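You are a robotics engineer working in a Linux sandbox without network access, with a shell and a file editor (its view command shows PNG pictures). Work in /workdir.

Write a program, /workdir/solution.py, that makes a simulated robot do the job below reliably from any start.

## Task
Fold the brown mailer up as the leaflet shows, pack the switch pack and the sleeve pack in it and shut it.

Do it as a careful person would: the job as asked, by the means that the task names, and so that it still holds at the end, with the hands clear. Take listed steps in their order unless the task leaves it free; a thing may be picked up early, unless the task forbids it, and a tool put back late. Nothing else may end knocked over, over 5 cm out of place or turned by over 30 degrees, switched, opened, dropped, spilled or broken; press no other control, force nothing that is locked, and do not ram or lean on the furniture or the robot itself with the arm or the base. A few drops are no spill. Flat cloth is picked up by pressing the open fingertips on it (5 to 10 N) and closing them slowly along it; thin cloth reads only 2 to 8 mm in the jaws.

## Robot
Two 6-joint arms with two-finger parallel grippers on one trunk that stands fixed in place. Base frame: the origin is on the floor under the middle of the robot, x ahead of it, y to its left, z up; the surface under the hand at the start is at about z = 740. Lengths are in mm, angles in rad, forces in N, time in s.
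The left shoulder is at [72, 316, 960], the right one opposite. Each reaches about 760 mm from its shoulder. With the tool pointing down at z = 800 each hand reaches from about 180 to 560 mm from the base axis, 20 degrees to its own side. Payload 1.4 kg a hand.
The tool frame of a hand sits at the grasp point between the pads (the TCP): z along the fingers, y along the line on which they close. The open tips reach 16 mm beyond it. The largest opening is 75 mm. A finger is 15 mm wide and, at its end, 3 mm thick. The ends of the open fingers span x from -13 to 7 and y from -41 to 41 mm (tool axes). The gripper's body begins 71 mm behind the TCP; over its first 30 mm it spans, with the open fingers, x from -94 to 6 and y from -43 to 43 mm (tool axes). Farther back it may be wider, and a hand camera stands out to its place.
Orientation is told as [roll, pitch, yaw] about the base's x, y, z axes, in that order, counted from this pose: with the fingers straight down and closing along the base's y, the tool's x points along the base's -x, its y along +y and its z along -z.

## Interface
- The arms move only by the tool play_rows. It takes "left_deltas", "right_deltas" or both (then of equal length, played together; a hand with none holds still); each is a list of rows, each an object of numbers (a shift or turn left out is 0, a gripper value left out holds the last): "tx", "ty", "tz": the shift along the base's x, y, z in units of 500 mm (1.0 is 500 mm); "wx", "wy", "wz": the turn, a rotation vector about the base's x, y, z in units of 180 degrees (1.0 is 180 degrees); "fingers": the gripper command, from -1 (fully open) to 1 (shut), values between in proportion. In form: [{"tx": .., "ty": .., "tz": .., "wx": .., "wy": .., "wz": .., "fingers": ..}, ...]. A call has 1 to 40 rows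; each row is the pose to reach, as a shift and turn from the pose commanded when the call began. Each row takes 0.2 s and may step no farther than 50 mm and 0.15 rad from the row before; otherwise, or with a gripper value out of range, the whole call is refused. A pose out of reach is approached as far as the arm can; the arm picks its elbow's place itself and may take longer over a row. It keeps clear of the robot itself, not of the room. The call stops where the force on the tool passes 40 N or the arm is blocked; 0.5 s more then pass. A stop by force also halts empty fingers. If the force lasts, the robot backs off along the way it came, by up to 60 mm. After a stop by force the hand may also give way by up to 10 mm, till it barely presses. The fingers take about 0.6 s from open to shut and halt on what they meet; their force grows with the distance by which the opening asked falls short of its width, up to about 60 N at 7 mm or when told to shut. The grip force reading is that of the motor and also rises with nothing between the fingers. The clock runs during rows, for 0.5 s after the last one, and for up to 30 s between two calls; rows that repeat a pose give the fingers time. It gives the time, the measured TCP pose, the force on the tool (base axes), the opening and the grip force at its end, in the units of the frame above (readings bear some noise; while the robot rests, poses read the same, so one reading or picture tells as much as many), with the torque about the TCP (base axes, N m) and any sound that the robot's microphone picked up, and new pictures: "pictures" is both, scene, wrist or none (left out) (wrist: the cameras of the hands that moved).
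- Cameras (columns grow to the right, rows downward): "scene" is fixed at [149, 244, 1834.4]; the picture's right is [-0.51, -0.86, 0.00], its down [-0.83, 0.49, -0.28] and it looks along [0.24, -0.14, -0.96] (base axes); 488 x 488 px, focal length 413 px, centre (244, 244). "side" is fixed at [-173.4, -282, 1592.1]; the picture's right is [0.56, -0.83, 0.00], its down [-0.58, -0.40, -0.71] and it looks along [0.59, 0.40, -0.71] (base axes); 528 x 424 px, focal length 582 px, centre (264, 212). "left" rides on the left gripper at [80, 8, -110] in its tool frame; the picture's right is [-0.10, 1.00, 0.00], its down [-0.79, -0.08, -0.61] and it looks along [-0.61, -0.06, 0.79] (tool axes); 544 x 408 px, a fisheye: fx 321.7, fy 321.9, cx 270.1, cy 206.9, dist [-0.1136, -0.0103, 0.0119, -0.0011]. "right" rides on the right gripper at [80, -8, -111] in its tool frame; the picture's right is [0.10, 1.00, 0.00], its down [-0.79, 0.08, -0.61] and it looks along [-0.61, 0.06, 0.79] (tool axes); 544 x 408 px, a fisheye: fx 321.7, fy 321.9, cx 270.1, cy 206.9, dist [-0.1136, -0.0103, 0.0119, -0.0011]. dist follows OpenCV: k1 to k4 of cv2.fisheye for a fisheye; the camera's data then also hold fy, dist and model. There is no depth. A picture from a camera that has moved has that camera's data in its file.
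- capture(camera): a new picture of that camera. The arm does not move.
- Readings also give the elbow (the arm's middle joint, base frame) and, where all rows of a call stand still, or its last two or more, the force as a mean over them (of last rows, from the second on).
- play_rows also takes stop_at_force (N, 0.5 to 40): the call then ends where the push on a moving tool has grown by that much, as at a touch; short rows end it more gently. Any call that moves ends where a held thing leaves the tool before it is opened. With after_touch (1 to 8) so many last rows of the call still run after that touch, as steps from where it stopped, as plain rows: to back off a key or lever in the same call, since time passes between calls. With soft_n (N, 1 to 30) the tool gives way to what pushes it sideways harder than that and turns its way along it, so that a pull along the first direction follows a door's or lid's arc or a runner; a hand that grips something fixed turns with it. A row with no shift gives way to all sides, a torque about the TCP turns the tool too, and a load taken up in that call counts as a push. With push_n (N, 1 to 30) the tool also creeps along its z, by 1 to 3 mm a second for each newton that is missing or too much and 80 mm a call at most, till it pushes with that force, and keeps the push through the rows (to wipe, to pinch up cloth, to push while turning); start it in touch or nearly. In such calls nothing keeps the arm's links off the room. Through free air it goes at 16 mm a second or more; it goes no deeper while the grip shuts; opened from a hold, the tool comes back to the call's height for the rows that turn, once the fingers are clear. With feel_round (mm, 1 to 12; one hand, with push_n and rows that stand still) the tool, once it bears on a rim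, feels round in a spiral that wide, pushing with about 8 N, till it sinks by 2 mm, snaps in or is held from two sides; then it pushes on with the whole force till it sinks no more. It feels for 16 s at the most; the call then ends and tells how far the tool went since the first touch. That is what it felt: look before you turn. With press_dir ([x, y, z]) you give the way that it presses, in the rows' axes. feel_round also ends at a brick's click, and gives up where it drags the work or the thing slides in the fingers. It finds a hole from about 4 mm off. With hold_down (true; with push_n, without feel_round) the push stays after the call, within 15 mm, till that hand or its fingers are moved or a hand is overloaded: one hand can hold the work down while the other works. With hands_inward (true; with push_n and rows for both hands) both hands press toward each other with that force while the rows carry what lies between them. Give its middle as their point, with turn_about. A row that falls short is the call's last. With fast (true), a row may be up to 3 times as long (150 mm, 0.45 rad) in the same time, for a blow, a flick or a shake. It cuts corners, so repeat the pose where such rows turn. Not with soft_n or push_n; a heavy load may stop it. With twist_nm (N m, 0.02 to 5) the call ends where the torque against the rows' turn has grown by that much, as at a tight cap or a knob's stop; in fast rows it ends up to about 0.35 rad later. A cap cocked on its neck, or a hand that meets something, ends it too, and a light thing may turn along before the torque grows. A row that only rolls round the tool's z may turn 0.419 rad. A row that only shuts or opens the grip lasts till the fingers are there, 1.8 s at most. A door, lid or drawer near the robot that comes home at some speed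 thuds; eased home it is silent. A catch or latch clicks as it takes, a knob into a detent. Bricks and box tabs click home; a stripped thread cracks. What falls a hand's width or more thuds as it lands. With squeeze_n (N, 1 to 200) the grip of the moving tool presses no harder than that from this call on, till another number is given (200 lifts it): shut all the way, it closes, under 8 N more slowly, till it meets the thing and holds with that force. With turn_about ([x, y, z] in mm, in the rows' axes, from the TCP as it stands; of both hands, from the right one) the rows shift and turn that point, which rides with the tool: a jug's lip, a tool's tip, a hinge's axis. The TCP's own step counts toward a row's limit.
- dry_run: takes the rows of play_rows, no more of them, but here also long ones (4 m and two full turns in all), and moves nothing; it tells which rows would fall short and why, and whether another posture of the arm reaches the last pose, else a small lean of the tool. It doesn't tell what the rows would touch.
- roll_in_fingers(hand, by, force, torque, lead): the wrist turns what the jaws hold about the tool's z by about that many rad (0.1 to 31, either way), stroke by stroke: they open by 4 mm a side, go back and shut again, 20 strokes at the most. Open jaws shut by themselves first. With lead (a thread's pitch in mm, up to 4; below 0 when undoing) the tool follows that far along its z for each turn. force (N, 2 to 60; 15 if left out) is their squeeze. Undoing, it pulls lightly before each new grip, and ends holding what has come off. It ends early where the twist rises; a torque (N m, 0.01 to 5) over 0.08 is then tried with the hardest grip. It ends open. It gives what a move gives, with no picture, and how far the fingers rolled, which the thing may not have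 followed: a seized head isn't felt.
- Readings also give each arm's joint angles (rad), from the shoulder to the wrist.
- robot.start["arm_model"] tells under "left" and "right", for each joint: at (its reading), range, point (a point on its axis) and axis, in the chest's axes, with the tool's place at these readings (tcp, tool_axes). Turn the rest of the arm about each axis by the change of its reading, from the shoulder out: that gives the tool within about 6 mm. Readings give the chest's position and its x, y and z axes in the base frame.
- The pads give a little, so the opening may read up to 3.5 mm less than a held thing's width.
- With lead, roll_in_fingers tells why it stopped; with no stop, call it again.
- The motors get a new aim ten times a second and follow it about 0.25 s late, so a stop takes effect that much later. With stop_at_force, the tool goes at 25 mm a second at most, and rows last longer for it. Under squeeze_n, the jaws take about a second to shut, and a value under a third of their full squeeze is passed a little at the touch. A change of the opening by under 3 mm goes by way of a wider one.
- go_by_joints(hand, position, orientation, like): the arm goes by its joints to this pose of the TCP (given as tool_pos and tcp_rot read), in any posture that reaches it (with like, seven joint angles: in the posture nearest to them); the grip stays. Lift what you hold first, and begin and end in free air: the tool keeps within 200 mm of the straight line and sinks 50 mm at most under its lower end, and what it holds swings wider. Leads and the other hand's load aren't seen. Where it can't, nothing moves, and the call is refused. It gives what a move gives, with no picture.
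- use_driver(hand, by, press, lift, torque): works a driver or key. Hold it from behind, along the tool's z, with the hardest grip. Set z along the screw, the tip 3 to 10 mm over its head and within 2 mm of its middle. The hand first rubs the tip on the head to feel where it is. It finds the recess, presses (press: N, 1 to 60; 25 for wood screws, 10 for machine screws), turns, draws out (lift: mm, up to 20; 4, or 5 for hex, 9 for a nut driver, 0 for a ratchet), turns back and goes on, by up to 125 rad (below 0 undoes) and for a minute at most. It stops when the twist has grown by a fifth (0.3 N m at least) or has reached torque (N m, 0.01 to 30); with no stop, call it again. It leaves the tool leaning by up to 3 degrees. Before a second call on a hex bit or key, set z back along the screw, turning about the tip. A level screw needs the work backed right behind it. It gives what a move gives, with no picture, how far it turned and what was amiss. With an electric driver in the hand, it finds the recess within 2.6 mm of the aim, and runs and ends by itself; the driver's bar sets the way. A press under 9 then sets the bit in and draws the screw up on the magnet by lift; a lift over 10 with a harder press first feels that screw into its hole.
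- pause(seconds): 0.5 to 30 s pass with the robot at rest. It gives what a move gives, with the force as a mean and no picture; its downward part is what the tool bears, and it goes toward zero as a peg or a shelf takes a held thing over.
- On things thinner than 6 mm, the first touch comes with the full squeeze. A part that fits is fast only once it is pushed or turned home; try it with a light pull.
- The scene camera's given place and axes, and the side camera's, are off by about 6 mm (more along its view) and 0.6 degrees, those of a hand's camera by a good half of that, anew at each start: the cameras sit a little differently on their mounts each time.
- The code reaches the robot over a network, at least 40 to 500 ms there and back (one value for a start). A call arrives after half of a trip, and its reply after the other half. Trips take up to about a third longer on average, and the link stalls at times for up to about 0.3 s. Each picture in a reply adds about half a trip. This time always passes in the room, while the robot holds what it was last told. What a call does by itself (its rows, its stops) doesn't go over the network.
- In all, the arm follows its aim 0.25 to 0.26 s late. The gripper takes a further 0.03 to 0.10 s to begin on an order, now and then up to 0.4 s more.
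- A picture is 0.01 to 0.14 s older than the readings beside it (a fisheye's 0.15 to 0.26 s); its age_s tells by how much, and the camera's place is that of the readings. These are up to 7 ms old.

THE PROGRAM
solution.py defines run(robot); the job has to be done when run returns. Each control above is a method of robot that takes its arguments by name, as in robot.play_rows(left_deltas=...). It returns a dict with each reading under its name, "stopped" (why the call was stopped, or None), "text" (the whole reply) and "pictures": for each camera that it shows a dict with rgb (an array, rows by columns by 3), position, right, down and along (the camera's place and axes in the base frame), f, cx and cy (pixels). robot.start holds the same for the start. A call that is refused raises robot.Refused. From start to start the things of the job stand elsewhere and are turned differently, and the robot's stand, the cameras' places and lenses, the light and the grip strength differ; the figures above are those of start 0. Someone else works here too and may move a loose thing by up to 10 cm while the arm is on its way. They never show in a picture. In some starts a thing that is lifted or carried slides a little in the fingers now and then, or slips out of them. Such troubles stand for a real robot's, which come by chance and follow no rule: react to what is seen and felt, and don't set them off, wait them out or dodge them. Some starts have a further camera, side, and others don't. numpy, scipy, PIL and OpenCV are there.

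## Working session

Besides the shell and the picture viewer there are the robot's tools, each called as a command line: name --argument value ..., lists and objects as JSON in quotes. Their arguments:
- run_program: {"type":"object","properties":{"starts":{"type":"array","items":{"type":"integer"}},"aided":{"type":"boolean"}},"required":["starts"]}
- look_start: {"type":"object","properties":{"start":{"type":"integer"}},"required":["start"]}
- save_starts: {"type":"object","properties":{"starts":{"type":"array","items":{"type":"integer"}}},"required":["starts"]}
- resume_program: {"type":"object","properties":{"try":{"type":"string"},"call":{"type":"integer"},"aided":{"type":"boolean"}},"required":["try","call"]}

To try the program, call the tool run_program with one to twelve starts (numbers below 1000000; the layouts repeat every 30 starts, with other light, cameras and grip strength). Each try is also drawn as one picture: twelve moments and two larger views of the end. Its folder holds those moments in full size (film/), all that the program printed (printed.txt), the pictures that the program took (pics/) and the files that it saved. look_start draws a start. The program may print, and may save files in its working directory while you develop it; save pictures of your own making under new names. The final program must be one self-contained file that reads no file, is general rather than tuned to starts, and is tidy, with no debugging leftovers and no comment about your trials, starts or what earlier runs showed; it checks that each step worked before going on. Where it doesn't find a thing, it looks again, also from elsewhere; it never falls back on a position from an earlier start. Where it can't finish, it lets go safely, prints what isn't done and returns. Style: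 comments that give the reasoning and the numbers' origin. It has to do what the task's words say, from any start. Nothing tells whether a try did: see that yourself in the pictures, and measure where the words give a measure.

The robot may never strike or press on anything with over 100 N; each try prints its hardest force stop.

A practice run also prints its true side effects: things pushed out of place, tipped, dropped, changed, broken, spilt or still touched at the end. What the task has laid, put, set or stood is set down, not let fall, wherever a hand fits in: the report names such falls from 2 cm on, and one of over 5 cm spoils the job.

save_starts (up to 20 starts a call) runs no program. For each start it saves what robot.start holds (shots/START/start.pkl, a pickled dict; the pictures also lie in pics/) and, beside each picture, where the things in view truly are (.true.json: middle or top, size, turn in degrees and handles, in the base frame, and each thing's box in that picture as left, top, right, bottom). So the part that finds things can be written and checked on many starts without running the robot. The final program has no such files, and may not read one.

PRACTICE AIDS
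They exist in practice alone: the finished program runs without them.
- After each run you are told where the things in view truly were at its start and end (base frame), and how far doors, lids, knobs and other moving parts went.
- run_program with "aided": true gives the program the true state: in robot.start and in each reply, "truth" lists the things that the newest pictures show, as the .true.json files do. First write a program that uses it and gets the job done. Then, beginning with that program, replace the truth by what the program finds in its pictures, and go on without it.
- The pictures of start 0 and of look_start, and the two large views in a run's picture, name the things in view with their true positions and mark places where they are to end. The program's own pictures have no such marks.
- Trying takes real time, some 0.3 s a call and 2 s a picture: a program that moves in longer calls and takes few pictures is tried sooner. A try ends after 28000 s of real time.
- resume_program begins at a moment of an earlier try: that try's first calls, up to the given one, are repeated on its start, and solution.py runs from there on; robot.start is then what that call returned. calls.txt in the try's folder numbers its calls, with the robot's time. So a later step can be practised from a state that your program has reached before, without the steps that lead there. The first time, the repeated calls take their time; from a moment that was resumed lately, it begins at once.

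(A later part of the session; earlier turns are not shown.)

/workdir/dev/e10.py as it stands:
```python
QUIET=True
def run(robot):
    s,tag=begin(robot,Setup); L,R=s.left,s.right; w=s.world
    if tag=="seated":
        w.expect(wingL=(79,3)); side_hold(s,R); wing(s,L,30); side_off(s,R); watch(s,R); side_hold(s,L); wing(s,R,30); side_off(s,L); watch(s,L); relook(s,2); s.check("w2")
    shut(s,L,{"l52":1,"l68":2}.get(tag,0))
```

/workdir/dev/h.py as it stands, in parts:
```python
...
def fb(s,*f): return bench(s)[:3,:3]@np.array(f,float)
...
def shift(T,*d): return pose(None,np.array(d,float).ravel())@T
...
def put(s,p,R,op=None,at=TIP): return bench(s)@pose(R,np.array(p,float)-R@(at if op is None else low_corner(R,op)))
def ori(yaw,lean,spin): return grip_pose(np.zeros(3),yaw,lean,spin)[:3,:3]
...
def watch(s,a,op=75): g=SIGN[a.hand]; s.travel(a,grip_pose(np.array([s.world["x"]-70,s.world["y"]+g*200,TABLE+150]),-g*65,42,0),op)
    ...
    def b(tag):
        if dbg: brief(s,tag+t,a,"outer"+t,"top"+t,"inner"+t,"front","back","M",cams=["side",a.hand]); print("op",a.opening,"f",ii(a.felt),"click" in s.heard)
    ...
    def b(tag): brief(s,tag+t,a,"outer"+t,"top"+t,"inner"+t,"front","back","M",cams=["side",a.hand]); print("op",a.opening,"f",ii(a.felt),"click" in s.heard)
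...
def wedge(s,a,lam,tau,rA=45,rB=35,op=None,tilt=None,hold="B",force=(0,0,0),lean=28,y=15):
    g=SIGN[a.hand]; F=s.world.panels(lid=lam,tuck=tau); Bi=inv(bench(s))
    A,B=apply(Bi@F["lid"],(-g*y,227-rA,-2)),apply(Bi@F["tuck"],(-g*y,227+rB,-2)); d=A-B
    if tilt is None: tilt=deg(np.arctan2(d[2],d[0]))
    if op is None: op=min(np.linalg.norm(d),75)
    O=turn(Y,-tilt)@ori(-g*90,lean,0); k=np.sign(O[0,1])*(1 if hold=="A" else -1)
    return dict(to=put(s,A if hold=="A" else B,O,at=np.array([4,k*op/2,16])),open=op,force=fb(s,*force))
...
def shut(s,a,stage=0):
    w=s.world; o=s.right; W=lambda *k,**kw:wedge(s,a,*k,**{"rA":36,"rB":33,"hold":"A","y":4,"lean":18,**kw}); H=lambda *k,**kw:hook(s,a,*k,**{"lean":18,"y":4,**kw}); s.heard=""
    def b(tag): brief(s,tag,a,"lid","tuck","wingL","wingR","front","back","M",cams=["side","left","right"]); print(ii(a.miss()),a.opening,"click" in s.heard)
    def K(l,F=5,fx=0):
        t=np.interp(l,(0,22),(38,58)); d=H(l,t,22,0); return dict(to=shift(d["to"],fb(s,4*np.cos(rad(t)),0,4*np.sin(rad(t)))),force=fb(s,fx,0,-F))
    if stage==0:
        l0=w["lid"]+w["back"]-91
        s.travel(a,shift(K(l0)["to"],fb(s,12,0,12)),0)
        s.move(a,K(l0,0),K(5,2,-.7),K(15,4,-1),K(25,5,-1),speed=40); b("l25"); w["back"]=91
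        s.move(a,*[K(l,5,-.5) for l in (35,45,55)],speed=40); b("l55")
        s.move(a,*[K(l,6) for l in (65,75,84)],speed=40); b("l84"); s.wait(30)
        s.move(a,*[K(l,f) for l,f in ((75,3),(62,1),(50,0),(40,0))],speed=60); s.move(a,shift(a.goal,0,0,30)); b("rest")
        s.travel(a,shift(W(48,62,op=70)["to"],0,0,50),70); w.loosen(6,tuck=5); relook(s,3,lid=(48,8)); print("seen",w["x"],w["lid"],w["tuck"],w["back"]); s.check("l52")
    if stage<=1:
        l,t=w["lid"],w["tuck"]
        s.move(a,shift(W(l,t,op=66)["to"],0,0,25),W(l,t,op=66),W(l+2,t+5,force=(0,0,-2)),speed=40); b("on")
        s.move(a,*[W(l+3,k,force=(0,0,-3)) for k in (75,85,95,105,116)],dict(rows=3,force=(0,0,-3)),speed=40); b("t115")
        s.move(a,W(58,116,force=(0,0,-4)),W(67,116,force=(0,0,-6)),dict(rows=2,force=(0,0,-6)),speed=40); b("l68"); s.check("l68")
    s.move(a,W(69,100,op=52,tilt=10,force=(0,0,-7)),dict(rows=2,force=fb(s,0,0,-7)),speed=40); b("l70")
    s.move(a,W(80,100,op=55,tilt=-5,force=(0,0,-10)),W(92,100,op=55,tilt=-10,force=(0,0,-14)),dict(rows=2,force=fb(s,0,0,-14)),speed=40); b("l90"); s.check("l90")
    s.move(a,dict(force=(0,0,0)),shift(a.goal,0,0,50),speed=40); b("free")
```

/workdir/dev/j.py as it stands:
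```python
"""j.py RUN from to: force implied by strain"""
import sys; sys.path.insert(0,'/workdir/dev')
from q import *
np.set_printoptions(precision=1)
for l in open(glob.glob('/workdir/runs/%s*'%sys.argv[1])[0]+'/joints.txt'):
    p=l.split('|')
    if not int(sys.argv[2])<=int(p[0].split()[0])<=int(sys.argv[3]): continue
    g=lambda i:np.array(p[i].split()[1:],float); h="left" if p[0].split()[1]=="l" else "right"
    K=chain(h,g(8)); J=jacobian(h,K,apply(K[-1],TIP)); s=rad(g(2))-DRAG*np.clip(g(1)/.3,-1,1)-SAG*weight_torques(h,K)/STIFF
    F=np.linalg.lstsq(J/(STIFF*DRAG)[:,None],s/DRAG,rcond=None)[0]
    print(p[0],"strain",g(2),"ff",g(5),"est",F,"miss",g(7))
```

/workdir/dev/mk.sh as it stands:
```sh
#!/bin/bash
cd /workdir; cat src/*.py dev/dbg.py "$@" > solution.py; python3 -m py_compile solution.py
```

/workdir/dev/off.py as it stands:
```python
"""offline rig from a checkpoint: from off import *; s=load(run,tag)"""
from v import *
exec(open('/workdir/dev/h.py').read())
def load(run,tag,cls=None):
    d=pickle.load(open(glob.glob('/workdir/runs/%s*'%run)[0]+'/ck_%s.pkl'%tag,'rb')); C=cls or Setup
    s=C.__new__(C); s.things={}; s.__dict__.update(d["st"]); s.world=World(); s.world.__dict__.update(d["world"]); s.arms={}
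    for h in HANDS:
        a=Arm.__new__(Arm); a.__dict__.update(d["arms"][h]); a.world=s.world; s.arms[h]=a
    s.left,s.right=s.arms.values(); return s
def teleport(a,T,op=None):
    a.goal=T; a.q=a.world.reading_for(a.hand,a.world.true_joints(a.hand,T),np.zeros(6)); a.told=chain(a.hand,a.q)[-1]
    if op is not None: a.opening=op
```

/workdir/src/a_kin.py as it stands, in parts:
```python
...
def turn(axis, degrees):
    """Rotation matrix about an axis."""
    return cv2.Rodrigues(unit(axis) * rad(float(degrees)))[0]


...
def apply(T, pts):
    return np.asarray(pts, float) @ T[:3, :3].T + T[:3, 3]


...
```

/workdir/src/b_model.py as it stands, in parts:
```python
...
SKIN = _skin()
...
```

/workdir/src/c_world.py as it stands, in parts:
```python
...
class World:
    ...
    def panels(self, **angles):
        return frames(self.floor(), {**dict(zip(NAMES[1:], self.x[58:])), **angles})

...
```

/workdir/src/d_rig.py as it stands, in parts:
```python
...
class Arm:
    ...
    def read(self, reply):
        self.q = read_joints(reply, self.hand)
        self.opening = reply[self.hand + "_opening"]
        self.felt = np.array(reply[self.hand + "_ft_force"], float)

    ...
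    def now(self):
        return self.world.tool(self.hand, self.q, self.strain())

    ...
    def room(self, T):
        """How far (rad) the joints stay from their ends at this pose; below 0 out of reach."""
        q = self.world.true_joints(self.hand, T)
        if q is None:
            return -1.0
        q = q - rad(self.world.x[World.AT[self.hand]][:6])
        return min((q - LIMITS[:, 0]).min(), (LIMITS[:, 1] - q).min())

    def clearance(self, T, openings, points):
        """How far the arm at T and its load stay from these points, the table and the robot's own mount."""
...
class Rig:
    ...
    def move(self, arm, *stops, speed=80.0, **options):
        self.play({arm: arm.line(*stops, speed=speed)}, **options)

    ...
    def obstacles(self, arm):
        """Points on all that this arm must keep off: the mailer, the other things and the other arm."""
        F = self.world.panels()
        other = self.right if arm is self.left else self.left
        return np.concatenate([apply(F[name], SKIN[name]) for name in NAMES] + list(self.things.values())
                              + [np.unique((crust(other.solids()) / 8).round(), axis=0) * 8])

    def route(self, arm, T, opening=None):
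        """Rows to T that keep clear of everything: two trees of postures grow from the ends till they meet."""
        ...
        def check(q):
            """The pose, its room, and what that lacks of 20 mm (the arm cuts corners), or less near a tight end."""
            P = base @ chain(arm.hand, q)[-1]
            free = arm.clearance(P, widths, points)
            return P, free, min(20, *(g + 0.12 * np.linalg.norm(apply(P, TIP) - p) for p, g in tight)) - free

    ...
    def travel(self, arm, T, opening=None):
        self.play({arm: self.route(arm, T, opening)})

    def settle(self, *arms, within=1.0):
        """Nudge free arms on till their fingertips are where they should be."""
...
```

resume_program --try "runs/065_start26" --call 437 --aided true

```text
start 26: the program ran to its end; ended at 1223 s after 50 calls; force stops 0; side effects: sm box lid is still touched; picture: runs/066_start26/film.png
truly, at the start (base frame, mm): brown mailer middle [392.0, 27.0, 742.0], turned -76.0 degrees; switch pack middle [404.0, -317.0, 749.0], turned -107.0 degrees; brown mailer inside top [395.0, 28.0, 743.0], turned -76.0 degrees; sleeve pack middle [565.0, 377.0, 748.0], turned 3.0 degrees; brown mailer right front ear middle [336.0, -105.0, 742.0], turned to -0.0 degrees (shut 90.0, open 0.0); brown mailer right outer wall middle [421.0, -93.0, 742.0], turned to -0.0 degrees (shut 90.0, open 0.0); brown mailer right wall top middle [429.0, -126.0, 742.0], turned to -0.0 degrees (shut 90.0, open 0.0); brown mailer right inner wall middle [437.0, -158.0, 742.0], turned to -0.0 degrees (shut 90.0, open 0.0); brown mailer front wall middle [307.0, 7.0, 742.0], turned to -0.0 degrees (shut 90.0, open 0.0); brown mailer right back ear middle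 [502.0, -64.0, 742.0], turned to -0.0 degrees (shut 90.0, open 0.0); brown mailer back wall middle [476.0, 48.0, 742.0], turned to -0.0 degrees (shut 90.0, open 0.0); brown mailer left front ear middle [281.0, 119.0, 742.0], turned to -0.0 degrees (shut 90.0, open 0.0); brown mailer left inner wall middle [346.0, 213.0, 742.0], turned to -0.0 degrees (shut 90.0, open 0.0); brown mailer left outer wall middle [362.0, 148.0, 742.0], turned to -0.0 degrees (shut 90.0, open 0.0); brown mailer right lid wing middle [584.0, -33.0, 742.0], turned to -0.0 degrees (shut 90.0, open 0.0); brown mailer left wall top middle [354.0, 181.0, 742.0], turned to -0.0 degrees (shut 90.0, open 0.0)
truly, at the end (base frame, mm): brown mailer middle [404.0, 9.0, 741.0], turned -92.0 degrees; switch pack middle [398.0, 6.0, 752.0], turned -92.0 degrees; sleeve pack middle [400.0, 7.0, 769.0], turned -92.0 degrees; brown mailer tuck flap middle [337.0, 11.0, 845.0], turned to 45.9 degrees (shut 90.0, open 0.0); brown mailer lid middle [411.0, 8.0, 828.0], turned to 61.2 degrees (shut 90.0, open 0.0); brown mailer front wall middle [348.0, 11.0, 772.0], turned to 89.2 degrees (shut 90.0, open 0.0); brown mailer left lid wing middle [403.0, 91.0, 808.0], turned to 88.9 degrees (shut 90.0, open 0.0); brown mailer right lid wing middle [397.0, -72.0, 808.0], turned to 92.8 degrees (shut 90.0, open 0.0); brown mailer left wall top middle [408.0, 99.0, 803.0], turned to 88.8 degrees (shut 90.0, open 0.0); brown mailer right wall top middle [401.0, -81.0, 803.0], turned to 80.8 degrees (shut 90.0, open 0.0); brown mailer left front ear middle [376.0, 100.0, 771.0], turned to 89.5 degrees (shut 90.0, open 0.0); brown mailer left inner wall middle [408.0, 95.0, 773.0], turned to 90.5 degrees (shut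 90.0, open 0.0); brown mailer back wall middle [460.0, 6.0, 772.0], turned to 91.3 degrees (shut 90.0, open 0.0); brown mailer left outer wall middle [408.0, 102.0, 772.0], turned to 89.5 degrees (shut 90.0, open 0.0); brown mailer right outer wall middle [401.0, -85.0, 772.0], turned to 89.6 degrees (shut 90.0, open 0.0)
truly, parts that move: brown mailer right front ear turns from 90 (shut) to 0 (open) degrees: -0 at the start, -0 to 89.5 on the way, 89.5 at the end; brown mailer right outer wall turns from 90 (shut) to 0 (open) degrees: -0 at the start, -0 to 89.7 on the way, 89.6 at the end; brown mailer right wall top turns from 90 (shut) to 0 (open) degrees: -0 at the start, -0 to 80.8 on the way, 80.8 at the end; brown mailer right inner wall turns from 90 (shut) to 0 (open) degrees: -0 at the start, -0 to 100 on the way, 98.4 at the end; brown mailer front wall turns from 90 (shut) to 0 (open) degrees: -0 at the start, -0 to 89.2 on the way, 89.2 at the end; brown mailer right back ear turns from 90 (shut) to 0 (open) degrees: -0 at the start, -0 to 89.5 on the way, 89.5 at the end; brown mailer back wall turns from 90 (shut) to 0 (open) degrees: -0 at the start, -0 to 91.3 on the way, 91.3 at the end; brown mailer left front ear turns from 90 (shut) to 0 (open) degrees: -0 at the start, -0 to 89.5 on the way, 89.5 at the end
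resumed /workdir/runs/065_start26/ck_w2.pkl mismatch 0.8
l25 (19,-5,153) lid=29.5 tuck=64.6 wingL=88.8 wingR=93.0 front=85.8 back=91.3 M=(400, 5, 741, -91, 0); (-10,-5,-2) 0.1 False
l55 (-27,1,101) lid=65.4 tuck=64.0 wingL=88.8 wingR=92.9 front=85.8 back=91.3 M=(398, 8, 741, -91, 0); (-13,1,-16) 0.1 False
l84 (-38,4,73) lid=84.4 tuck=43.4 wingL=88.9 wingR=92.9 front=85.8 back=91.3 M=(398, 8, 741, -91, 0); (-8,4,-2) 0.1 False
rest (2,-2,174) lid=52.6 tuck=51.8 wingL=88.9 wingR=92.9 front=86.0 back=91.3 M=(398, 8, 741, -91, 0); (-3,-2,5) 0.1 False
seen 396.8431167528272 52.142941326108364 52.090889936576616 92.0811687176278
on (-39,-1,100) lid=62.4 tuck=52.0 wingL=88.9 wingR=92.9 front=86.0 back=91.3 M=(398, 8, 741, -91, 0); (-3,-2,-9) 62.2 False
t115 (-41,3,85) lid=73.0 tuck=65.8 wingL=88.8 wingR=92.9 front=86.0 back=91.3 M=(404, 9, 741, -92, 0); (-15,3,-12) 40.2 False
l68 (-45,4,66) lid=82.4 tuck=65.6 wingL=88.8 wingR=92.9 front=88.7 back=91.3 M=(404, 9, 741, -92, 0); (-14,4,-15) 40.2 False
l70 (-52,7,69) lid=83.7 tuck=58.6 wingL=88.8 wingR=92.9 front=88.7 back=91.3 M=(404, 9, 741, -92, 0); (-11,7,-15) 51.5 False
l90 (-52,7,73) lid=86.8 tuck=27.6 wingL=88.9 wingR=92.9 front=88.8 back=91.3 M=(404, 9, 741, -92, 0); (-6,7,8) 53.9 False
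free (-44,-1,111) lid=61.2 tuck=45.9 wingL=88.9 wingR=92.8 front=89.2 back=91.3 M=(404, 9, 741, -92, 0); (2,-1,-4) 54.6 False
```

```bash
cd /workdir; grep CHECK runs/066*/report.txt; cd dev; python3 j.py 066 437 490; python3 v.py 066 4 1.3 crop=140,60,380,280 l25:right l55:right l84:right on:right t115:right l68:right l90:right free:right
```

```text
CHECKPOINT l52 call 461
CHECKPOINT l68 call 474
CHECKPOINT l90 call 483
438 l 23  strain [-0.1  0.5 -0.7 -1.6 -1.  -1.6] ff [0. 0. 0.] est [ 2.4 -1.4 -2.3] miss [-3.3 -3.3  2. ]
439 l 13  strain [-0.3  1.6  1.8  1.7 -2.4 -1.1] ff [-1.  0. -5.] est [ 5.  -1.7 -6.4] miss [-10.4  -4.   -2.6]
443 l  9  strain [-0.1  1.1  1.2  0.1 -1.2 -1.1] ff [-0.5  0.  -5. ] est [ 2.9 -1.1 -3. ] miss [-13.6   1.6 -17.6]
447 l  7  strain [-0.4  2.1  1.4  1.4 -4.8 -0.7] ff [ 0.  0. -6.] est [ 6.1 -2.7 -8.2] miss [-8.   5.  -3.1]
452 l  8  strain [-0.6 -0.9 -0.7 -0.6 -1.9 -1.9] ff [0. 0. 0.] est [ 3.5 -1.6 -1.6] miss [-3.5 -1.1  2.2]
453 l  2  strain [-0.7 -0.7 -0.9 -0.4 -1.8 -1.8] ff [0. 0. 0.] est [ 5.2 -1.8 -2.6] miss [-4.1 -1.2  3.5]
457 l 40  strain [-0.6  0.4 -0.7 -0.7 -1.4 -0.2] ff [0. 0. 0.] est [ 0.4 -0.8  0.8] miss [-2.1 -1.9 -1.8]
458 l  1  strain [-0.4  0.7 -1.1 -0.2 -1.4 -0.3] ff [0. 0. 0.] est [-0.1 -0.5  1.1] miss [-1.4 -1.  -1.6]
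462 l  9  strain [-0.  -1.  -0.  -0.7 -0.2 -0.3] ff [ 0.  0. -2.] est [ 0.1 -0.3  1.5] miss [-3.6 -0.9 -9.2]
466 l  9  strain [-0.1 -1.   0.6 -2.1  0.3 -1.6] ff [ 0.  0. -3.] est [ 2.  -0.8 -2. ] miss [-15.7   3.8 -13.1]
470 l  5  strain [-0.2  0.5  1.4 -0.1 -1.1 -1.2] ff [ 0.  0. -6.] est [ 3.2 -1.  -6.7] miss [-15.2   4.6 -14.7]
475 l  6  strain [-0.7  0.8  0.2 -0.1 -1.8 -1. ] ff [ 0.  0. -7.] est [ 0.7 -0.7 -4.4] miss [-12.5   7.8 -15.4]
479 l  7  strain [-1.   5.6  1.7 -4.9 -0.7 -2.3] ff [  0.   0. -14.] est [  1.1  -1.5 -18.2] miss [-6.7  7.7  7.9]
484 l 11  strain [-0.3 -1.2 -1.   0.  -1.7 -0.8] ff [0. 0. 0.] est [-0.2 -0.8  1.9] miss [ 0.9 -0.3 -4.8]
```

View /workdir/dev/a.png

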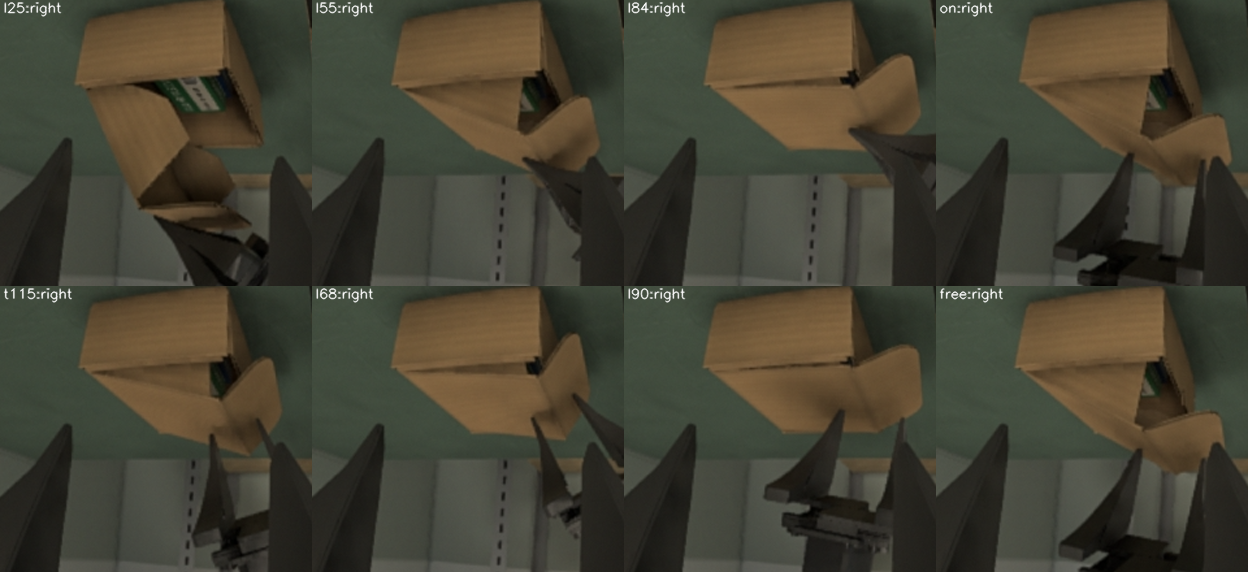

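```bash
cd /workdir
python3 - <<'E'
s=open('dev/h.py').read()
i=s.index("    if stage<=1:")
s=s[:i]+'''    if stage<=1:
        l,t=w["lid"],w["tuck"]; O=turn(Y,14)@ori(90,38,0); S=lambda x,h:put(s,(x,20,h),O,0)
        s.travel(o,S(85,20),0); s.move(o,S(72,7),speed=50); s.settle(o); s.move(o,S(65,5),S(65,0),dict(force=(0,0,-7)),speed=30); b("stop")
        V=lambda l,t,f=(0,0,0),tilt=45,r=37:W(l,t,op=60,tilt=tilt,hold="B",rB=r,force=f)
        s.travel(a,V(l,t-25)["to"],60); s.settle(a,within=2)
        s.move(a,*[V(l,k,((k-t)/35,0,0)) for k in np.linspace(t,118,7)],speed=40); b("t115")
        s.move(a,V(60,116,(2,0,-1)),V(72,110,(2,0,-2)),speed=40); b("l68"); s.check("l68")
    s.move(a,W(72,104,op=60,tilt=16,hold="B",rB=37,force=(1,0,-2)),W(76,100,rA=52,op=60,tilt=0,force=(0,0,-3)),speed=40); b("l70")
    s.move(a,W(84,100,rA=52,op=60,tilt=-6,force=(0,0,-7)),W(92,100,rA=52,op=60,tilt=-10,force=(0,0,-12)),dict(rows=2,force=fb(s,0,0,-12)),speed=40); b("l90"); s.check("l90")
    s.move(a,dict(force=(0,0,0)),shift(a.goal,0,0,70),speed=40); b("free")
'''
open('dev/h.py','w').write(s)
E
bash dev/mk.sh dev/h.py dev/e10.py
```

```text
(no output)
```

resume_program --try "runs/066_start26" --call 461 --aided true

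```text
start 26: the program crashed; ended at 1211 s after 1 calls; force stops 0; side effects: none; picture: runs/067_start26/film.png
truly, at the start (base frame, mm): brown mailer middle [392.0, 27.0, 742.0], turned -76.0 degrees; switch pack middle [404.0, -317.0, 749.0], turned -107.0 degrees; brown mailer inside top [395.0, 28.0, 743.0], turned -76.0 degrees; sleeve pack middle [565.0, 377.0, 748.0], turned 3.0 degrees; brown mailer right front ear middle [336.0, -105.0, 742.0], turned to -0.0 degrees (shut 90.0, open 0.0); brown mailer right outer wall middle [421.0, -93.0, 742.0], turned to -0.0 degrees (shut 90.0, open 0.0); brown mailer right wall top middle [429.0, -126.0, 742.0], turned to -0.0 degrees (shut 90.0, open 0.0); brown mailer right inner wall middle [437.0, -158.0, 742.0], turned to -0.0 degrees (shut 90.0, open 0.0); brown mailer front wall middle [307.0, 7.0, 742.0], turned to -0.0 degrees (shut 90.0, open 0.0); brown mailer right back ear middle [502.0, -64.0, 742.0], turned to -0.0 degrees (shut 90.0, open 0.0); brown mailer back wall middle [476.0, 48.0, 742.0], turned to -0.0 degrees (shut 90.0, open 0.0); brown mailer left front ear middle [281.0, 119.0, 742.0], turned to -0.0 degrees (shut 90.0, open 0.0); brown mailer left inner wall middle [346.0, 213.0, 742.0], turned to -0.0 degrees (shut 90.0, open 0.0); brown mailer left outer wall middle [362.0, 148.0, 742.0], turned to -0.0 degrees (shut 90.0, open 0.0); brown mailer right lid wing middle [584.0, -33.0, 742.0], turned to -0.0 degrees (shut 90.0, open 0.0); brown mailer left wall top middle [354.0, 181.0, 742.0], turned to -0.0 degrees (shut 90.0, open 0.0)
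truly, at the end (base frame, mm): brown mailer middle [398.0, 8.0, 741.0], turned -91.0 degrees; switch pack middle [392.0, 6.0, 752.0], turned -91.0 degrees; brown mailer inside top [402.0, 8.0, 743.0], turned -91.0 degrees; sleeve pack middle [395.0, 7.0, 769.0], turned -90.0 degrees; brown mailer back wall middle [454.0, 8.0, 772.0], turned to 91.3 degrees (shut 90.0, open 0.0); brown mailer tuck flap middle [339.0, 9.0, 860.0], turned to 51.8 degrees (shut 90.0, open 0.0); brown mailer lid middle [409.0, 8.0, 835.0], turned to 52.6 degrees (shut 90.0, open 0.0); brown mailer right back ear middle [428.0, -82.0, 770.0], turned to 89.5 degrees (shut 90.0, open 0.0); brown mailer right inner wall middle [397.0, -78.0, 774.0], turned to 98.4 degrees (shut 90.0, open 0.0); brown mailer right outer wall middle [397.0, -85.0, 772.0], turned to 89.6 degrees (shut 90.0, open 0.0); brown mailer right wall top middle [397.0, -82.0, 803.0], turned to 80.8 degrees (shut 90.0, open 0.0); brown mailer right lid wing middle [394.0, -72.0, 817.0], turned to 92.9 degrees (shut 90.0, open 0.0); brown mailer left outer wall middle [399.0, 102.0, 772.0], turned to 89.5 degrees (shut 90.0, open 0.0); brown mailer left wall top middle [399.0, 99.0, 803.0], turned to 88.8 degrees (shut 90.0, open 0.0); brown mailer left lid wing middle [396.0, 91.0, 817.0], turned to 88.9 degrees (shut 90.0, open 0.0); brown mailer front wall middle [340.0, 9.0, 772.0], turned to 86.0 degrees (shut 90.0, open 0.0)
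truly, parts that move: brown mailer right front ear turns from 90 (shut) to 0 (open) degrees: -0 at the start, -0 to 89.5 on the way, 89.5 at the end; brown mailer right outer wall turns from 90 (shut) to 0 (open) degrees: -0 at the start, -0 to 89.6 on the way, 89.6 at the end; brown mailer right wall top turns from 90 (shut) to 0 (open) degrees: -0 at the start, -0 to 80.8 on the way, 80.8 at the end; brown mailer right inner wall turns from 90 (shut) to 0 (open) degrees: -0 at the start, -0 to 98.8 on the way, 98.4 at the end; brown mailer front wall turns from 90 (shut) to 0 (open) degrees: -0 at the start, -0 to 86 on the way, 86 at the end; brown mailer right back ear turns from 90 (shut) to 0 (open) degrees: -0 at the start, -0 to 89.5 on the way, 89.5 at the end; brown mailer back wall turns from 90 (shut) to 0 (open) degrees: -0 at the start, -0 to 91.3 on the way, 91.3 at the end; brown mailer left front ear turns from 90 (shut) to 0 (open) degrees: -0 at the start, -0 to 89.5 on the way, 89.5 at the end
resumed /workdir/runs/066_start26/ck_l52.pkl mismatch 0.3
   # 462 right hand out of reach, approached as far as the arm can: row 37 (row 37: the arm would meet the other arm; short by 16.0 mm and 0.035 rad)
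Traceback (most recent call last):
  File "solution.py", line 1231, in run
    shut(s,L,{"l52":1,"l68":2}.get(tag,0))
    ~~~~^^^^^^^^^^^^^^^^^^^^^^^^^^^^^^^^^^
  File "solution.py", line 1218, in shut
    s.travel(o,S(85,20),0); s.move(o,S(72,7),speed=50); s.settle(o); s.move(o,S(65,5),S(65,0),dict(force=(0,0,-7)),speed=30); b("stop")
    ~~~~~~~~^^^^^^^^^^^^^^
  File "solution.py", line 853, in travel
    self.play({arm: self.route(arm, T, opening)})
    ~~~~~~~~~^^^^^^^^^^^^^^^^^^^^^^^^^^^^^^^^^^^^
  File "solution.py", line 731, in play
    raise Trouble(why)
<run_path>.Trouble: right hand out of reach, approached as far as the arm can: row 37 (row 37: the arm would meet the other arm; short by 16.0 mm and 0.035 rad)
```

```bash
cd /workdir/dev; python3 - <<'E'
from off import *
s=load("066","l52"); o=s.right; a=s.left; w=s.world
O=turn(Y,14)@ori(90,38,0); S=lambda x,h:put(s,(x,20,h),O,0)
rows=s.route(o,S(85,20),0)
for k in range(28,len(rows)): print(k+1,hh(a.now(),70,rows[k][0],0),end="; ")
for l,t in ((52,30),(52,60),(52,118),(72,110)):
    T=wedge(s,a,l,t,op=60,tilt=45,rB=37,y=4,lean=18)["to"]; print("\n",l,t,hh(T,60,S(65,0),0))
for l,t in ((72,16),(76,0),(92,-10)):
    T=wedge(s,a,l,100,op=60,tilt=t,rA=52,hold="A",y=4,lean=18)["to"]; print(l,t,hh(T,60,S(65,0),0))
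E
grep -h "would meet" ../runs/*/printed.txt | cut -c1-200 | sort | uniq -c | head
```

```text
29 f+/fore 8; 30 f+/fore 10; 31 w1/fore 7; 32 w1/fore 3; 33 w1/fore -2; 34 w1/fore -2; 35 w1/fore -1; 36 w1/fore -6; 37 w1/fore -11; 38 w1/fore -15; 39 w1/fore -16; 
 52 30 f+/upper 19

 52 60 f+/fore 26

 52 118 f+/w2 32

 72 110 f+/w2 38
72 16 w1/fore 11
76 0 w1/fore -14
92 -10 w1/fore -27
      1    # 127 left hand out of reach, approached as far as the arm can: row 4 (row 4: the arm would meet the robot's body; short by 5.0 mm and 0.07 rad)
      1    # 165 left hand out of reach, approached as far as the arm can: row 9 (row 9: the arm would meet the robot's body; short by 17.0 mm and 0.105 rad)
      1    # 31 left hand out of reach, approached as far as the arm can: row 14 (row 14: the arm would meet the robot's body; short by 15.0 mm and 0.07 rad)
      1    # 32 left hand out of reach, approached as far as the arm can: row 1 (row 1: the arm would meet the robot's body; short by 8.0 mm and 0.0 rad)
      1    # 36 right hand out of reach, approached as far as the arm can: row 2 (row 2: the arm would meet the other arm; short by 5.0 mm and 0.0 rad)
      1    # 462 right hand out of reach, approached as far as the arm can: row 37 (row 37: the arm would meet the other arm; short by 16.0 mm and 0.035 rad)
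      1    # 57 left hand out of reach, approached as far as the arm can: row 1 (row 1: the arm would meet the other arm; short by 5.0 mm and 0.0 rad)
      1 <run_path>.Trouble: left hand out of reach, approached as far as the arm can: row 4 (row 4: the arm would meet the robot's body; short by 5.0 mm and 0.07 rad)
      1 <run_path>.Trouble: left hand out of reach, approached as far as the arm can: row 9 (row 9: the arm would meet the robot's body; short by 17.0 mm and 0.105 rad)
      1 <run_path>.Trouble: right hand out of reach, approached as far as the arm can: row 2 (row 2: the arm would meet the other arm; short by 5.0 mm and 0.0 rad)
```

```bash
cd /workdir/dev; python3 - <<'E'
from off import *
s=load("066","l52"); o=s.right; a=s.left; w=s.world
O=turn(Y,14)@ori(90,42,0); S=lambda x,h:put(s,(x,12,h),O,0)
print(o.room(S(65,0)),o.clearance(S(65,3),[0],s.obstacles(o)[:3000]))
for lean in (30,38):
  for l,t in ((52,30),(52,60),(52,118),(72,110)):
    T=wedge(s,a,l,t,op=60,tilt=45,rB=37,y=10,lean=lean)["to"]; print(l,t,hh(T,60,S(65,0),0),round(a.room(T),2),end="; ")
  for l,t in ((72,16),(76,0),(92,-10)):
    T=wedge(s,a,l,100,op=60,tilt=t,rA=52,hold="A",y=10,lean=lean)["to"]; F=w.panels(lid=l); print(l,t,hh(T,60,S(65,0),0),round(a.clearance(T,[60],apply(F["topL"],SKIN["topL"]))),end="; ")
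  print()
E
```

```text
0.7841244665319328 1.1836506673900937
52 30 f+/f+ 42 0.63; 52 60 f+/w2 39 0.6; 52 118 f+/w2 32 0.63; 72 110 f+/w2 38 0.57; 72 16 f+/body 25 62; 76 0 f+/w2 11 71; 92 -10 f+/body 12 58; 
52 30 f+/f+ 56 0.53; 52 60 f+/w2 50 0.5; 52 118 f+/w2 29 0.54; 72 110 f+/w2 42 0.49; 72 16 f+/body 36 60; 76 0 f+/body 21 66; 92 -10 f+/body 16 51; 
```

```bash
cd /workdir; python3 - <<'E'
s=open('dev/h.py').read()
s=s.replace('O=turn(Y,14)@ori(90,38,0); S=lambda x,h:put(s,(x,20,h),O,0)','O=turn(Y,14)@ori(90,42,0); S=lambda x,h:put(s,(x,12,h),O,0); watch(s,a,60)')
s=s.replace('"hold":"A","y":4,"lean":18,**kw','"hold":"A","y":8,"lean":36,**kw')
s=s.replace('''force=(0,0,-3)),speed=40); b("l70")''','''force=(0,0,-3)),speed=40); b("l70"); s.move(o,dict(force=(0,0,0)),shift(o.goal,fb(s,15,-40,25))); watch(s,o)''')
open('dev/h.py','w').write(s)
E
tail -14 dev/h.py | cut -c1-200; bash dev/mk.sh dev/h.py dev/e10.py
```

```text
        s.move(a,*[K(l,5,-.5) for l in (35,45,55)],speed=40); b("l55")
        s.move(a,*[K(l,6) for l in (65,75,84)],speed=40); b("l84"); s.wait(30)
        s.move(a,*[K(l,f) for l,f in ((75,3),(62,1),(50,0),(40,0))],speed=60); s.move(a,shift(a.goal,0,0,30)); b("rest")
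        s.travel(a,shift(W(48,62,op=70)["to"],0,0,50),70); w.loosen(6,tuck=5); relook(s,3,lid=(48,8)); print("seen",w["x"],w["lid"],w["tuck"],w["back"]); s.check("l52")
    if stage<=1:
        l,t=w["lid"],w["tuck"]; O=turn(Y,14)@ori(90,42,0); S=lambda x,h:put(s,(x,12,h),O,0); watch(s,a,60)
        s.travel(o,S(85,20),0); s.move(o,S(72,7),speed=50); s.settle(o); s.move(o,S(65,5),S(65,0),dict(force=(0,0,-7)),speed=30); b("stop")
        V=lambda l,t,f=(0,0,0),tilt=45,r=37:W(l,t,op=60,tilt=tilt,hold="B",rB=r,force=f)
        s.travel(a,V(l,t-25)["to"],60); s.settle(a,within=2)
        s.move(a,*[V(l,k,((k-t)/35,0,0)) for k in np.linspace(t,118,7)],speed=40); b("t115")
        s.move(a,V(60,116,(2,0,-1)),V(72,110,(2,0,-2)),speed=40); b("l68"); s.check("l68")
    s.move(a,W(72,104,op=60,tilt=16,hold="B",rB=37,force=(1,0,-2)),W(76,100,rA=52,op=60,tilt=0,force=(0,0,-3)),speed=40); b("l70"); s.move(o,dict(force=(0,0,0)),shift(o.goal,fb(s,15,-40,25))); watch(s
    s.move(a,W(84,100,rA=52,op=60,tilt=-6,force=(0,0,-7)),W(92,100,rA=52,op=60,tilt=-10,force=(0,0,-12)),dict(rows=2,force=fb(s,0,0,-12)),speed=40); b("l90"); s.check("l90")
    s.move(a,dict(force=(0,0,0)),shift(a.goal,0,0,70),speed=40); b("free")
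```

resume_program --try "runs/066_start26" --call 461 --aided true

```text
start 26: the program ran to its end; ended at 1257 s after 38 calls; force stops 0; side effects: none; picture: runs/068_start26/film.png
truly, at the start (base frame, mm): brown mailer middle [392.0, 27.0, 742.0], turned -76.0 degrees; switch pack middle [404.0, -317.0, 749.0], turned -107.0 degrees; brown mailer inside top [395.0, 28.0, 743.0], turned -76.0 degrees; sleeve pack middle [565.0, 377.0, 748.0], turned 3.0 degrees; brown mailer right front ear middle [336.0, -105.0, 742.0], turned to -0.0 degrees (shut 90.0, open 0.0); brown mailer right outer wall middle [421.0, -93.0, 742.0], turned to -0.0 degrees (shut 90.0, open 0.0); brown mailer right wall top middle [429.0, -126.0, 742.0], turned to -0.0 degrees (shut 90.0, open 0.0); brown mailer right inner wall middle [437.0, -158.0, 742.0], turned to -0.0 degrees (shut 90.0, open 0.0); brown mailer front wall middle [307.0, 7.0, 742.0], turned to -0.0 degrees (shut 90.0, open 0.0); brown mailer right back ear middle [502.0, -64.0, 742.0], turned to -0.0 degrees (shut 90.0, open 0.0); brown mailer back wall middle [476.0, 48.0, 742.0], turned to -0.0 degrees (shut 90.0, open 0.0); brown mailer left front ear middle [281.0, 119.0, 742.0], turned to -0.0 degrees (shut 90.0, open 0.0); brown mailer left inner wall middle [346.0, 213.0, 742.0], turned to -0.0 degrees (shut 90.0, open 0.0); brown mailer left outer wall middle [362.0, 148.0, 742.0], turned to -0.0 degrees (shut 90.0, open 0.0); brown mailer right lid wing middle [584.0, -33.0, 742.0], turned to -0.0 degrees (shut 90.0, open 0.0); brown mailer left wall top middle [354.0, 181.0, 742.0], turned to -0.0 degrees (shut 90.0, open 0.0)
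truly, at the end (base frame, mm): brown mailer middle [390.0, 10.0, 741.0], turned -96.0 degrees; switch pack middle [384.0, 8.0, 752.0], turned -97.0 degrees; sleeve pack middle [386.0, 8.0, 769.0], turned -97.0 degrees; brown mailer tuck flap middle [330.0, 17.0, 857.0], turned to 53.2 degrees (shut 90.0, open 0.0); brown mailer lid middle [400.0, 9.0, 834.0], turned to 53.5 degrees (shut 90.0, open 0.0); brown mailer left lid wing middle [396.0, 92.0, 816.0], turned to 88.9 degrees (shut 90.0, open 0.0); brown mailer right lid wing middle [377.0, -70.0, 816.0], turned to 92.8 degrees (shut 90.0, open 0.0); brown mailer left wall top middle [400.0, 100.0, 803.0], turned to 88.7 degrees (shut 90.0, open 0.0); brown mailer front wall middle [334.0, 16.0, 772.0], turned to 91.3 degrees (shut 90.0, open 0.0); brown mailer right wall top middle [380.0, -80.0, 803.0], turned to 80.9 degrees (shut 90.0, open 0.0); brown mailer back wall middle [445.0, 4.0, 772.0], turned to 91.3 degrees (shut 90.0, open 0.0); brown mailer left inner wall middle [399.0, 96.0, 773.0], turned to 90.6 degrees (shut 90.0, open 0.0); brown mailer left outer wall middle [400.0, 103.0, 772.0], turned to 89.6 degrees (shut 90.0, open 0.0); brown mailer right outer wall middle [379.0, -83.0, 772.0], turned to 89.6 degrees (shut 90.0, open 0.0)
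truly, parts that move: brown mailer right front ear turns from 90 (shut) to 0 (open) degrees: -0 at the start, -0 to 89.5 on the way, 89.5 at the end; brown mailer right outer wall turns from 90 (shut) to 0 (open) degrees: -0 at the start, -0 to 89.6 on the way, 89.6 at the end; brown mailer right wall top turns from 90 (shut) to 0 (open) degrees: -0 at the start, -0 to 80.9 on the way, 80.9 at the end; brown mailer right inner wall turns from 90 (shut) to 0 (open) degrees: -0 at the start, -0 to 98.4 on the way, 98.3 at the end; brown mailer front wall turns from 90 (shut) to 0 (open) degrees: -0 at the start, -0 to 91.3 on the way, 91.3 at the end; brown mailer right back ear turns from 90 (shut) to 0 (open) degrees: -0 at the start, -0 to -0 on the way, -0 at the end; brown mailer back wall turns from 90 (shut) to 0 (open) degrees: -0 at the start, -0 to 91.3 on the way, 91.3 at the end; brown mailer left front ear turns from 90 (shut) to 0 (open) degrees: -0 at the start, -0 to 89.5 on the way, 89.5 at the end
resumed /workdir/runs/066_start26/ck_l52.pkl mismatch 0.3
stop (-70,202,149) lid=59.3 tuck=51.9 wingL=88.8 wingR=92.8 front=86.0 back=91.3 M=(394, 9, 741, -92, 0); (3,3,-1) 60.1 False
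t115 (-37,2,103) lid=67.2 tuck=94.6 wingL=88.8 wingR=92.8 front=90.4 back=91.3 M=(395, 8, 741, -92, 0); (-15,-2,-10) 60.3 False
l68 (-44,3,74) lid=67.7 tuck=95.5 wingL=88.8 wingR=92.8 front=91.3 back=91.3 M=(395, 8, 741, -92, 0); (-13,-1,-4) 61.8 False
l70 (-32,-1,77) lid=79.3 tuck=65.9 wingL=88.8 wingR=92.8 front=91.3 back=91.3 M=(395, 9, 741, -93, 0); (-1,-6,-1) 59.6 False
l90 (-35,3,75) lid=86.4 tuck=49.3 wingL=88.9 wingR=92.8 front=91.3 back=91.3 M=(390, 10, 741, -96, 0); (-2,-2,7) 58.8 False
free (-31,3,136) lid=53.5 tuck=53.2 wingL=88.9 wingR=92.8 front=91.3 back=91.3 M=(390, 10, 741, -96, 0); (2,-2,-2) 59.6 False
```

```bash
cd /workdir/dev; python3 j.py 068 462 490 | cut -c1-150; python3 v.py 068 3 0.8 stop:side stop:left t115:side t115:left l68:side l68:left
```

```text
462 l 21  strain [ 0.  -0.9  0.7 -2.  -1.4  0.1] ff [0. 0. 0.] est [ 1.4 -1.9 -1.7] miss [ 2.3  3.8 -0.5]
463 r 37  strain [ 0.2  1.2 -0.2  0.2 -0.7 -0.1] ff [0. 0. 0.] est [-0.   0.2 -0.3] miss [1.3 0.8 3.8]
464 r  2  strain [ 0.3 -1.2  0.   0.3 -0.1  0.3] ff [0. 0. 0.] est [-0.3 -0.5  0.6] miss [-0.2 -1.8 -4.5]
465 r  1  strain [ 0.4 -1.1 -0.7  0.7  0.2 -0.3] ff [0. 0. 0.] est [-0.2 -0.2  0.3] miss [-1.4 -1.2 -1.1]
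466 r  1  strain [ 0.4 -0.9 -0.6  0.2  0.2 -0.6] ff [0. 0. 0.] est [-0.1  0.5 -1. ] miss [2.6 0.9 3.5]
467 r  1  strain [ 0.2 -0.3  0.5 -0.2  0.2 -0.4] ff [0. 0. 0.] est [ 0.  -0.3 -0. ] miss [1.1 2.6 2.1]
468 r  5  strain [ 0.2  2.7  1.6  1.3  2.7 -0.7] ff [ 0.  0. -7.] est [-0.6  0.3 -6.3] miss [ 3.   0.4 -0.6]
472 l 21  strain [-0.4  0.5  0.5 -2.2 -1.3 -1.4] ff [0. 0. 0.] est [ 6.4 -4.8 -5.1] miss [-3.4 -1.2 -0.3]
473 l  1  strain [-0.8 -0.4  0.2 -1.9 -1.5 -1.5] ff [0. 0. 0.] est [ 6.1 -4.2 -4.8] miss [-3.  -0.3 -0. ]
474 l  1  strain [-0.9  0.7 -0.3 -2.  -2.2 -1.5] ff [0. 0. 0.] est [ 8.6 -6.5 -7.3] miss [-0.9  2.4 -0.9]
475 l  1  strain [-0.7  0.8 -0.8 -1.9 -1.5 -1.4] ff [0. 0. 0.] est [ 5.  -3.8 -3.6] miss [ 0.2  2.3 -2.3]
476 l  9  strain [-2.   1.2 -2.1 -4.5  1.6 -2.8] ff [ 1.9 -0.   0. ] est [14.5 -6.6 -9.5] miss [-16.   -1.1 -10.6]
480 l  5  strain [-1.4  2.5 -0.8 -2.3  1.9 -2.4] ff [ 2. -0. -2.] est [ 15.6  -7.4 -12.7] miss [-14.2  -0.4  -4.9]
485 l  8  strain [-0.8  1.2 -0.1  1.2  1.1  0.3] ff [ 0.  0. -3.] est [ 0.6  1.3 -1.3] miss [-1.  -5.8 -0.6]
489 r  6  strain [-0.4 -1.2 -0.6  0.7 -0.7 -0.6] ff [0. 0. 0.] est [-0.  -0.6  0.9] miss [-0.1  2.4 -0.2]
490 r 32  strain [-0.4 -0.6  0.4 -0.1  0.2  0.1] ff [0. 0. 0.] est [-0.4 -0.3  0.5] miss [2.  1.5 4. ]
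```

View /workdir/dev/a.png

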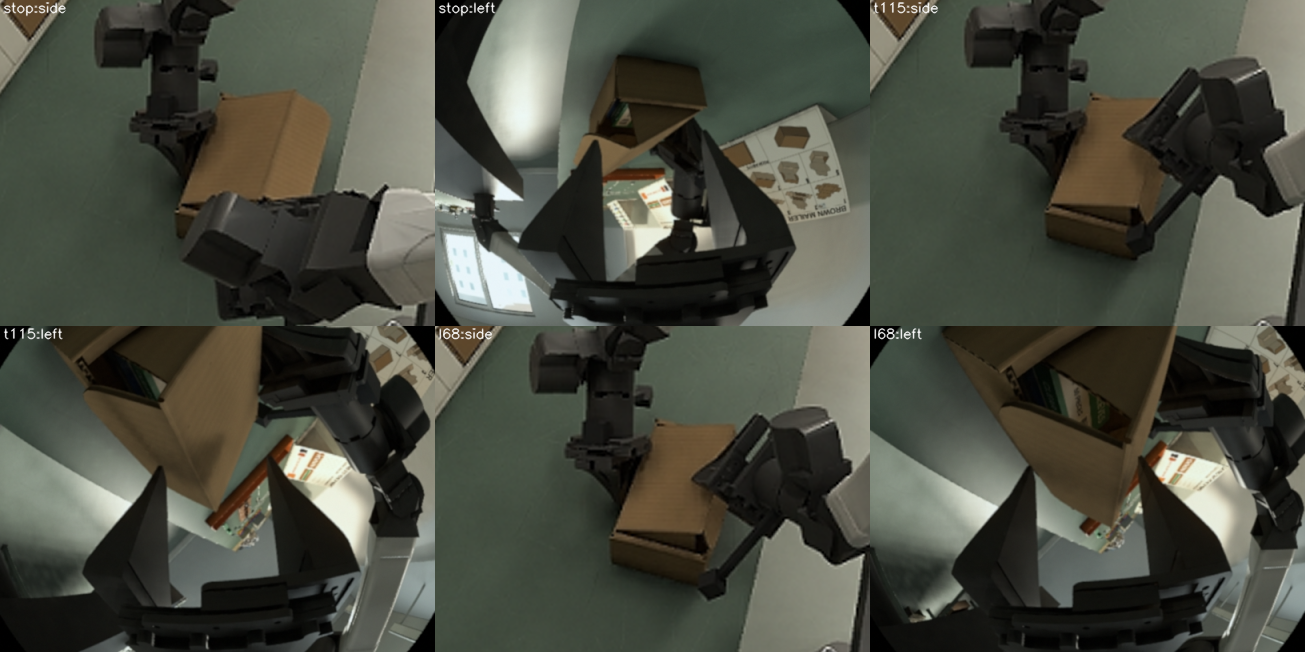

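```bash
cd /workdir; python3 - <<'E'
s=open('dev/h.py').read()
s=s.replace('O=turn(Y,14)@ori(90,42,0); S=lambda x,h:put(s,(x,12,h),O,0); watch(s,a,60)','O=ori(90,42,0); S=lambda x,h:put(s,(x+45,45,h),O,56); watch(s,a,60)')
s=s.replace("s.travel(o,S(85,20),0)","s.travel(o,S(85,20),56)")
s=s.replace("V(l,k,((k-t)/35,0,0))","V(l-(k-t)/15,k,((k-t)/35,0,0))")
open('dev/h.py','w').write(s)
E
cd dev; python3 - <<'E'
from off import *
s=load("066","l52"); o=s.right; a=s.left; w=s.world
O=ori(90,42,0); S=lambda x,h:put(s,(x+45,45,h),O,56); F=w.panels()
print(o.room(S(85,20)),[round(o.clearance(S(65,20),[56],apply(F[n],SKIN[n])+20*Z)) for n in ("back","lid")])
for l,t in ((52,30),(52,60),(48,118),(72,110)):
    T=wedge(s,a,l,t,op=60,tilt=45,rB=37,y=8,lean=36)["to"]; print(l,t,hh(T,60,S(65,0),56),end="; ")
for l,t in ((72,16),(76,0)):
    T=wedge(s,a,l,100,op=60,tilt=t,rA=52,hold="A",y=8,lean=36)["to"]; print(l,t,hh(T,60,S(65,0),56),end="; ")
E
cd ..; bash dev/mk.sh dev/h.py dev/e10.py
```

```text
0.8979296627396895 [5, 7]
52 30 f+/fore 53; 52 60 f+/fore 48; 48 118 f+/w2 42; 72 110 f+/f+ 43; 72 16 f+/fore 17; 76 0 f+/fore 9; 
```

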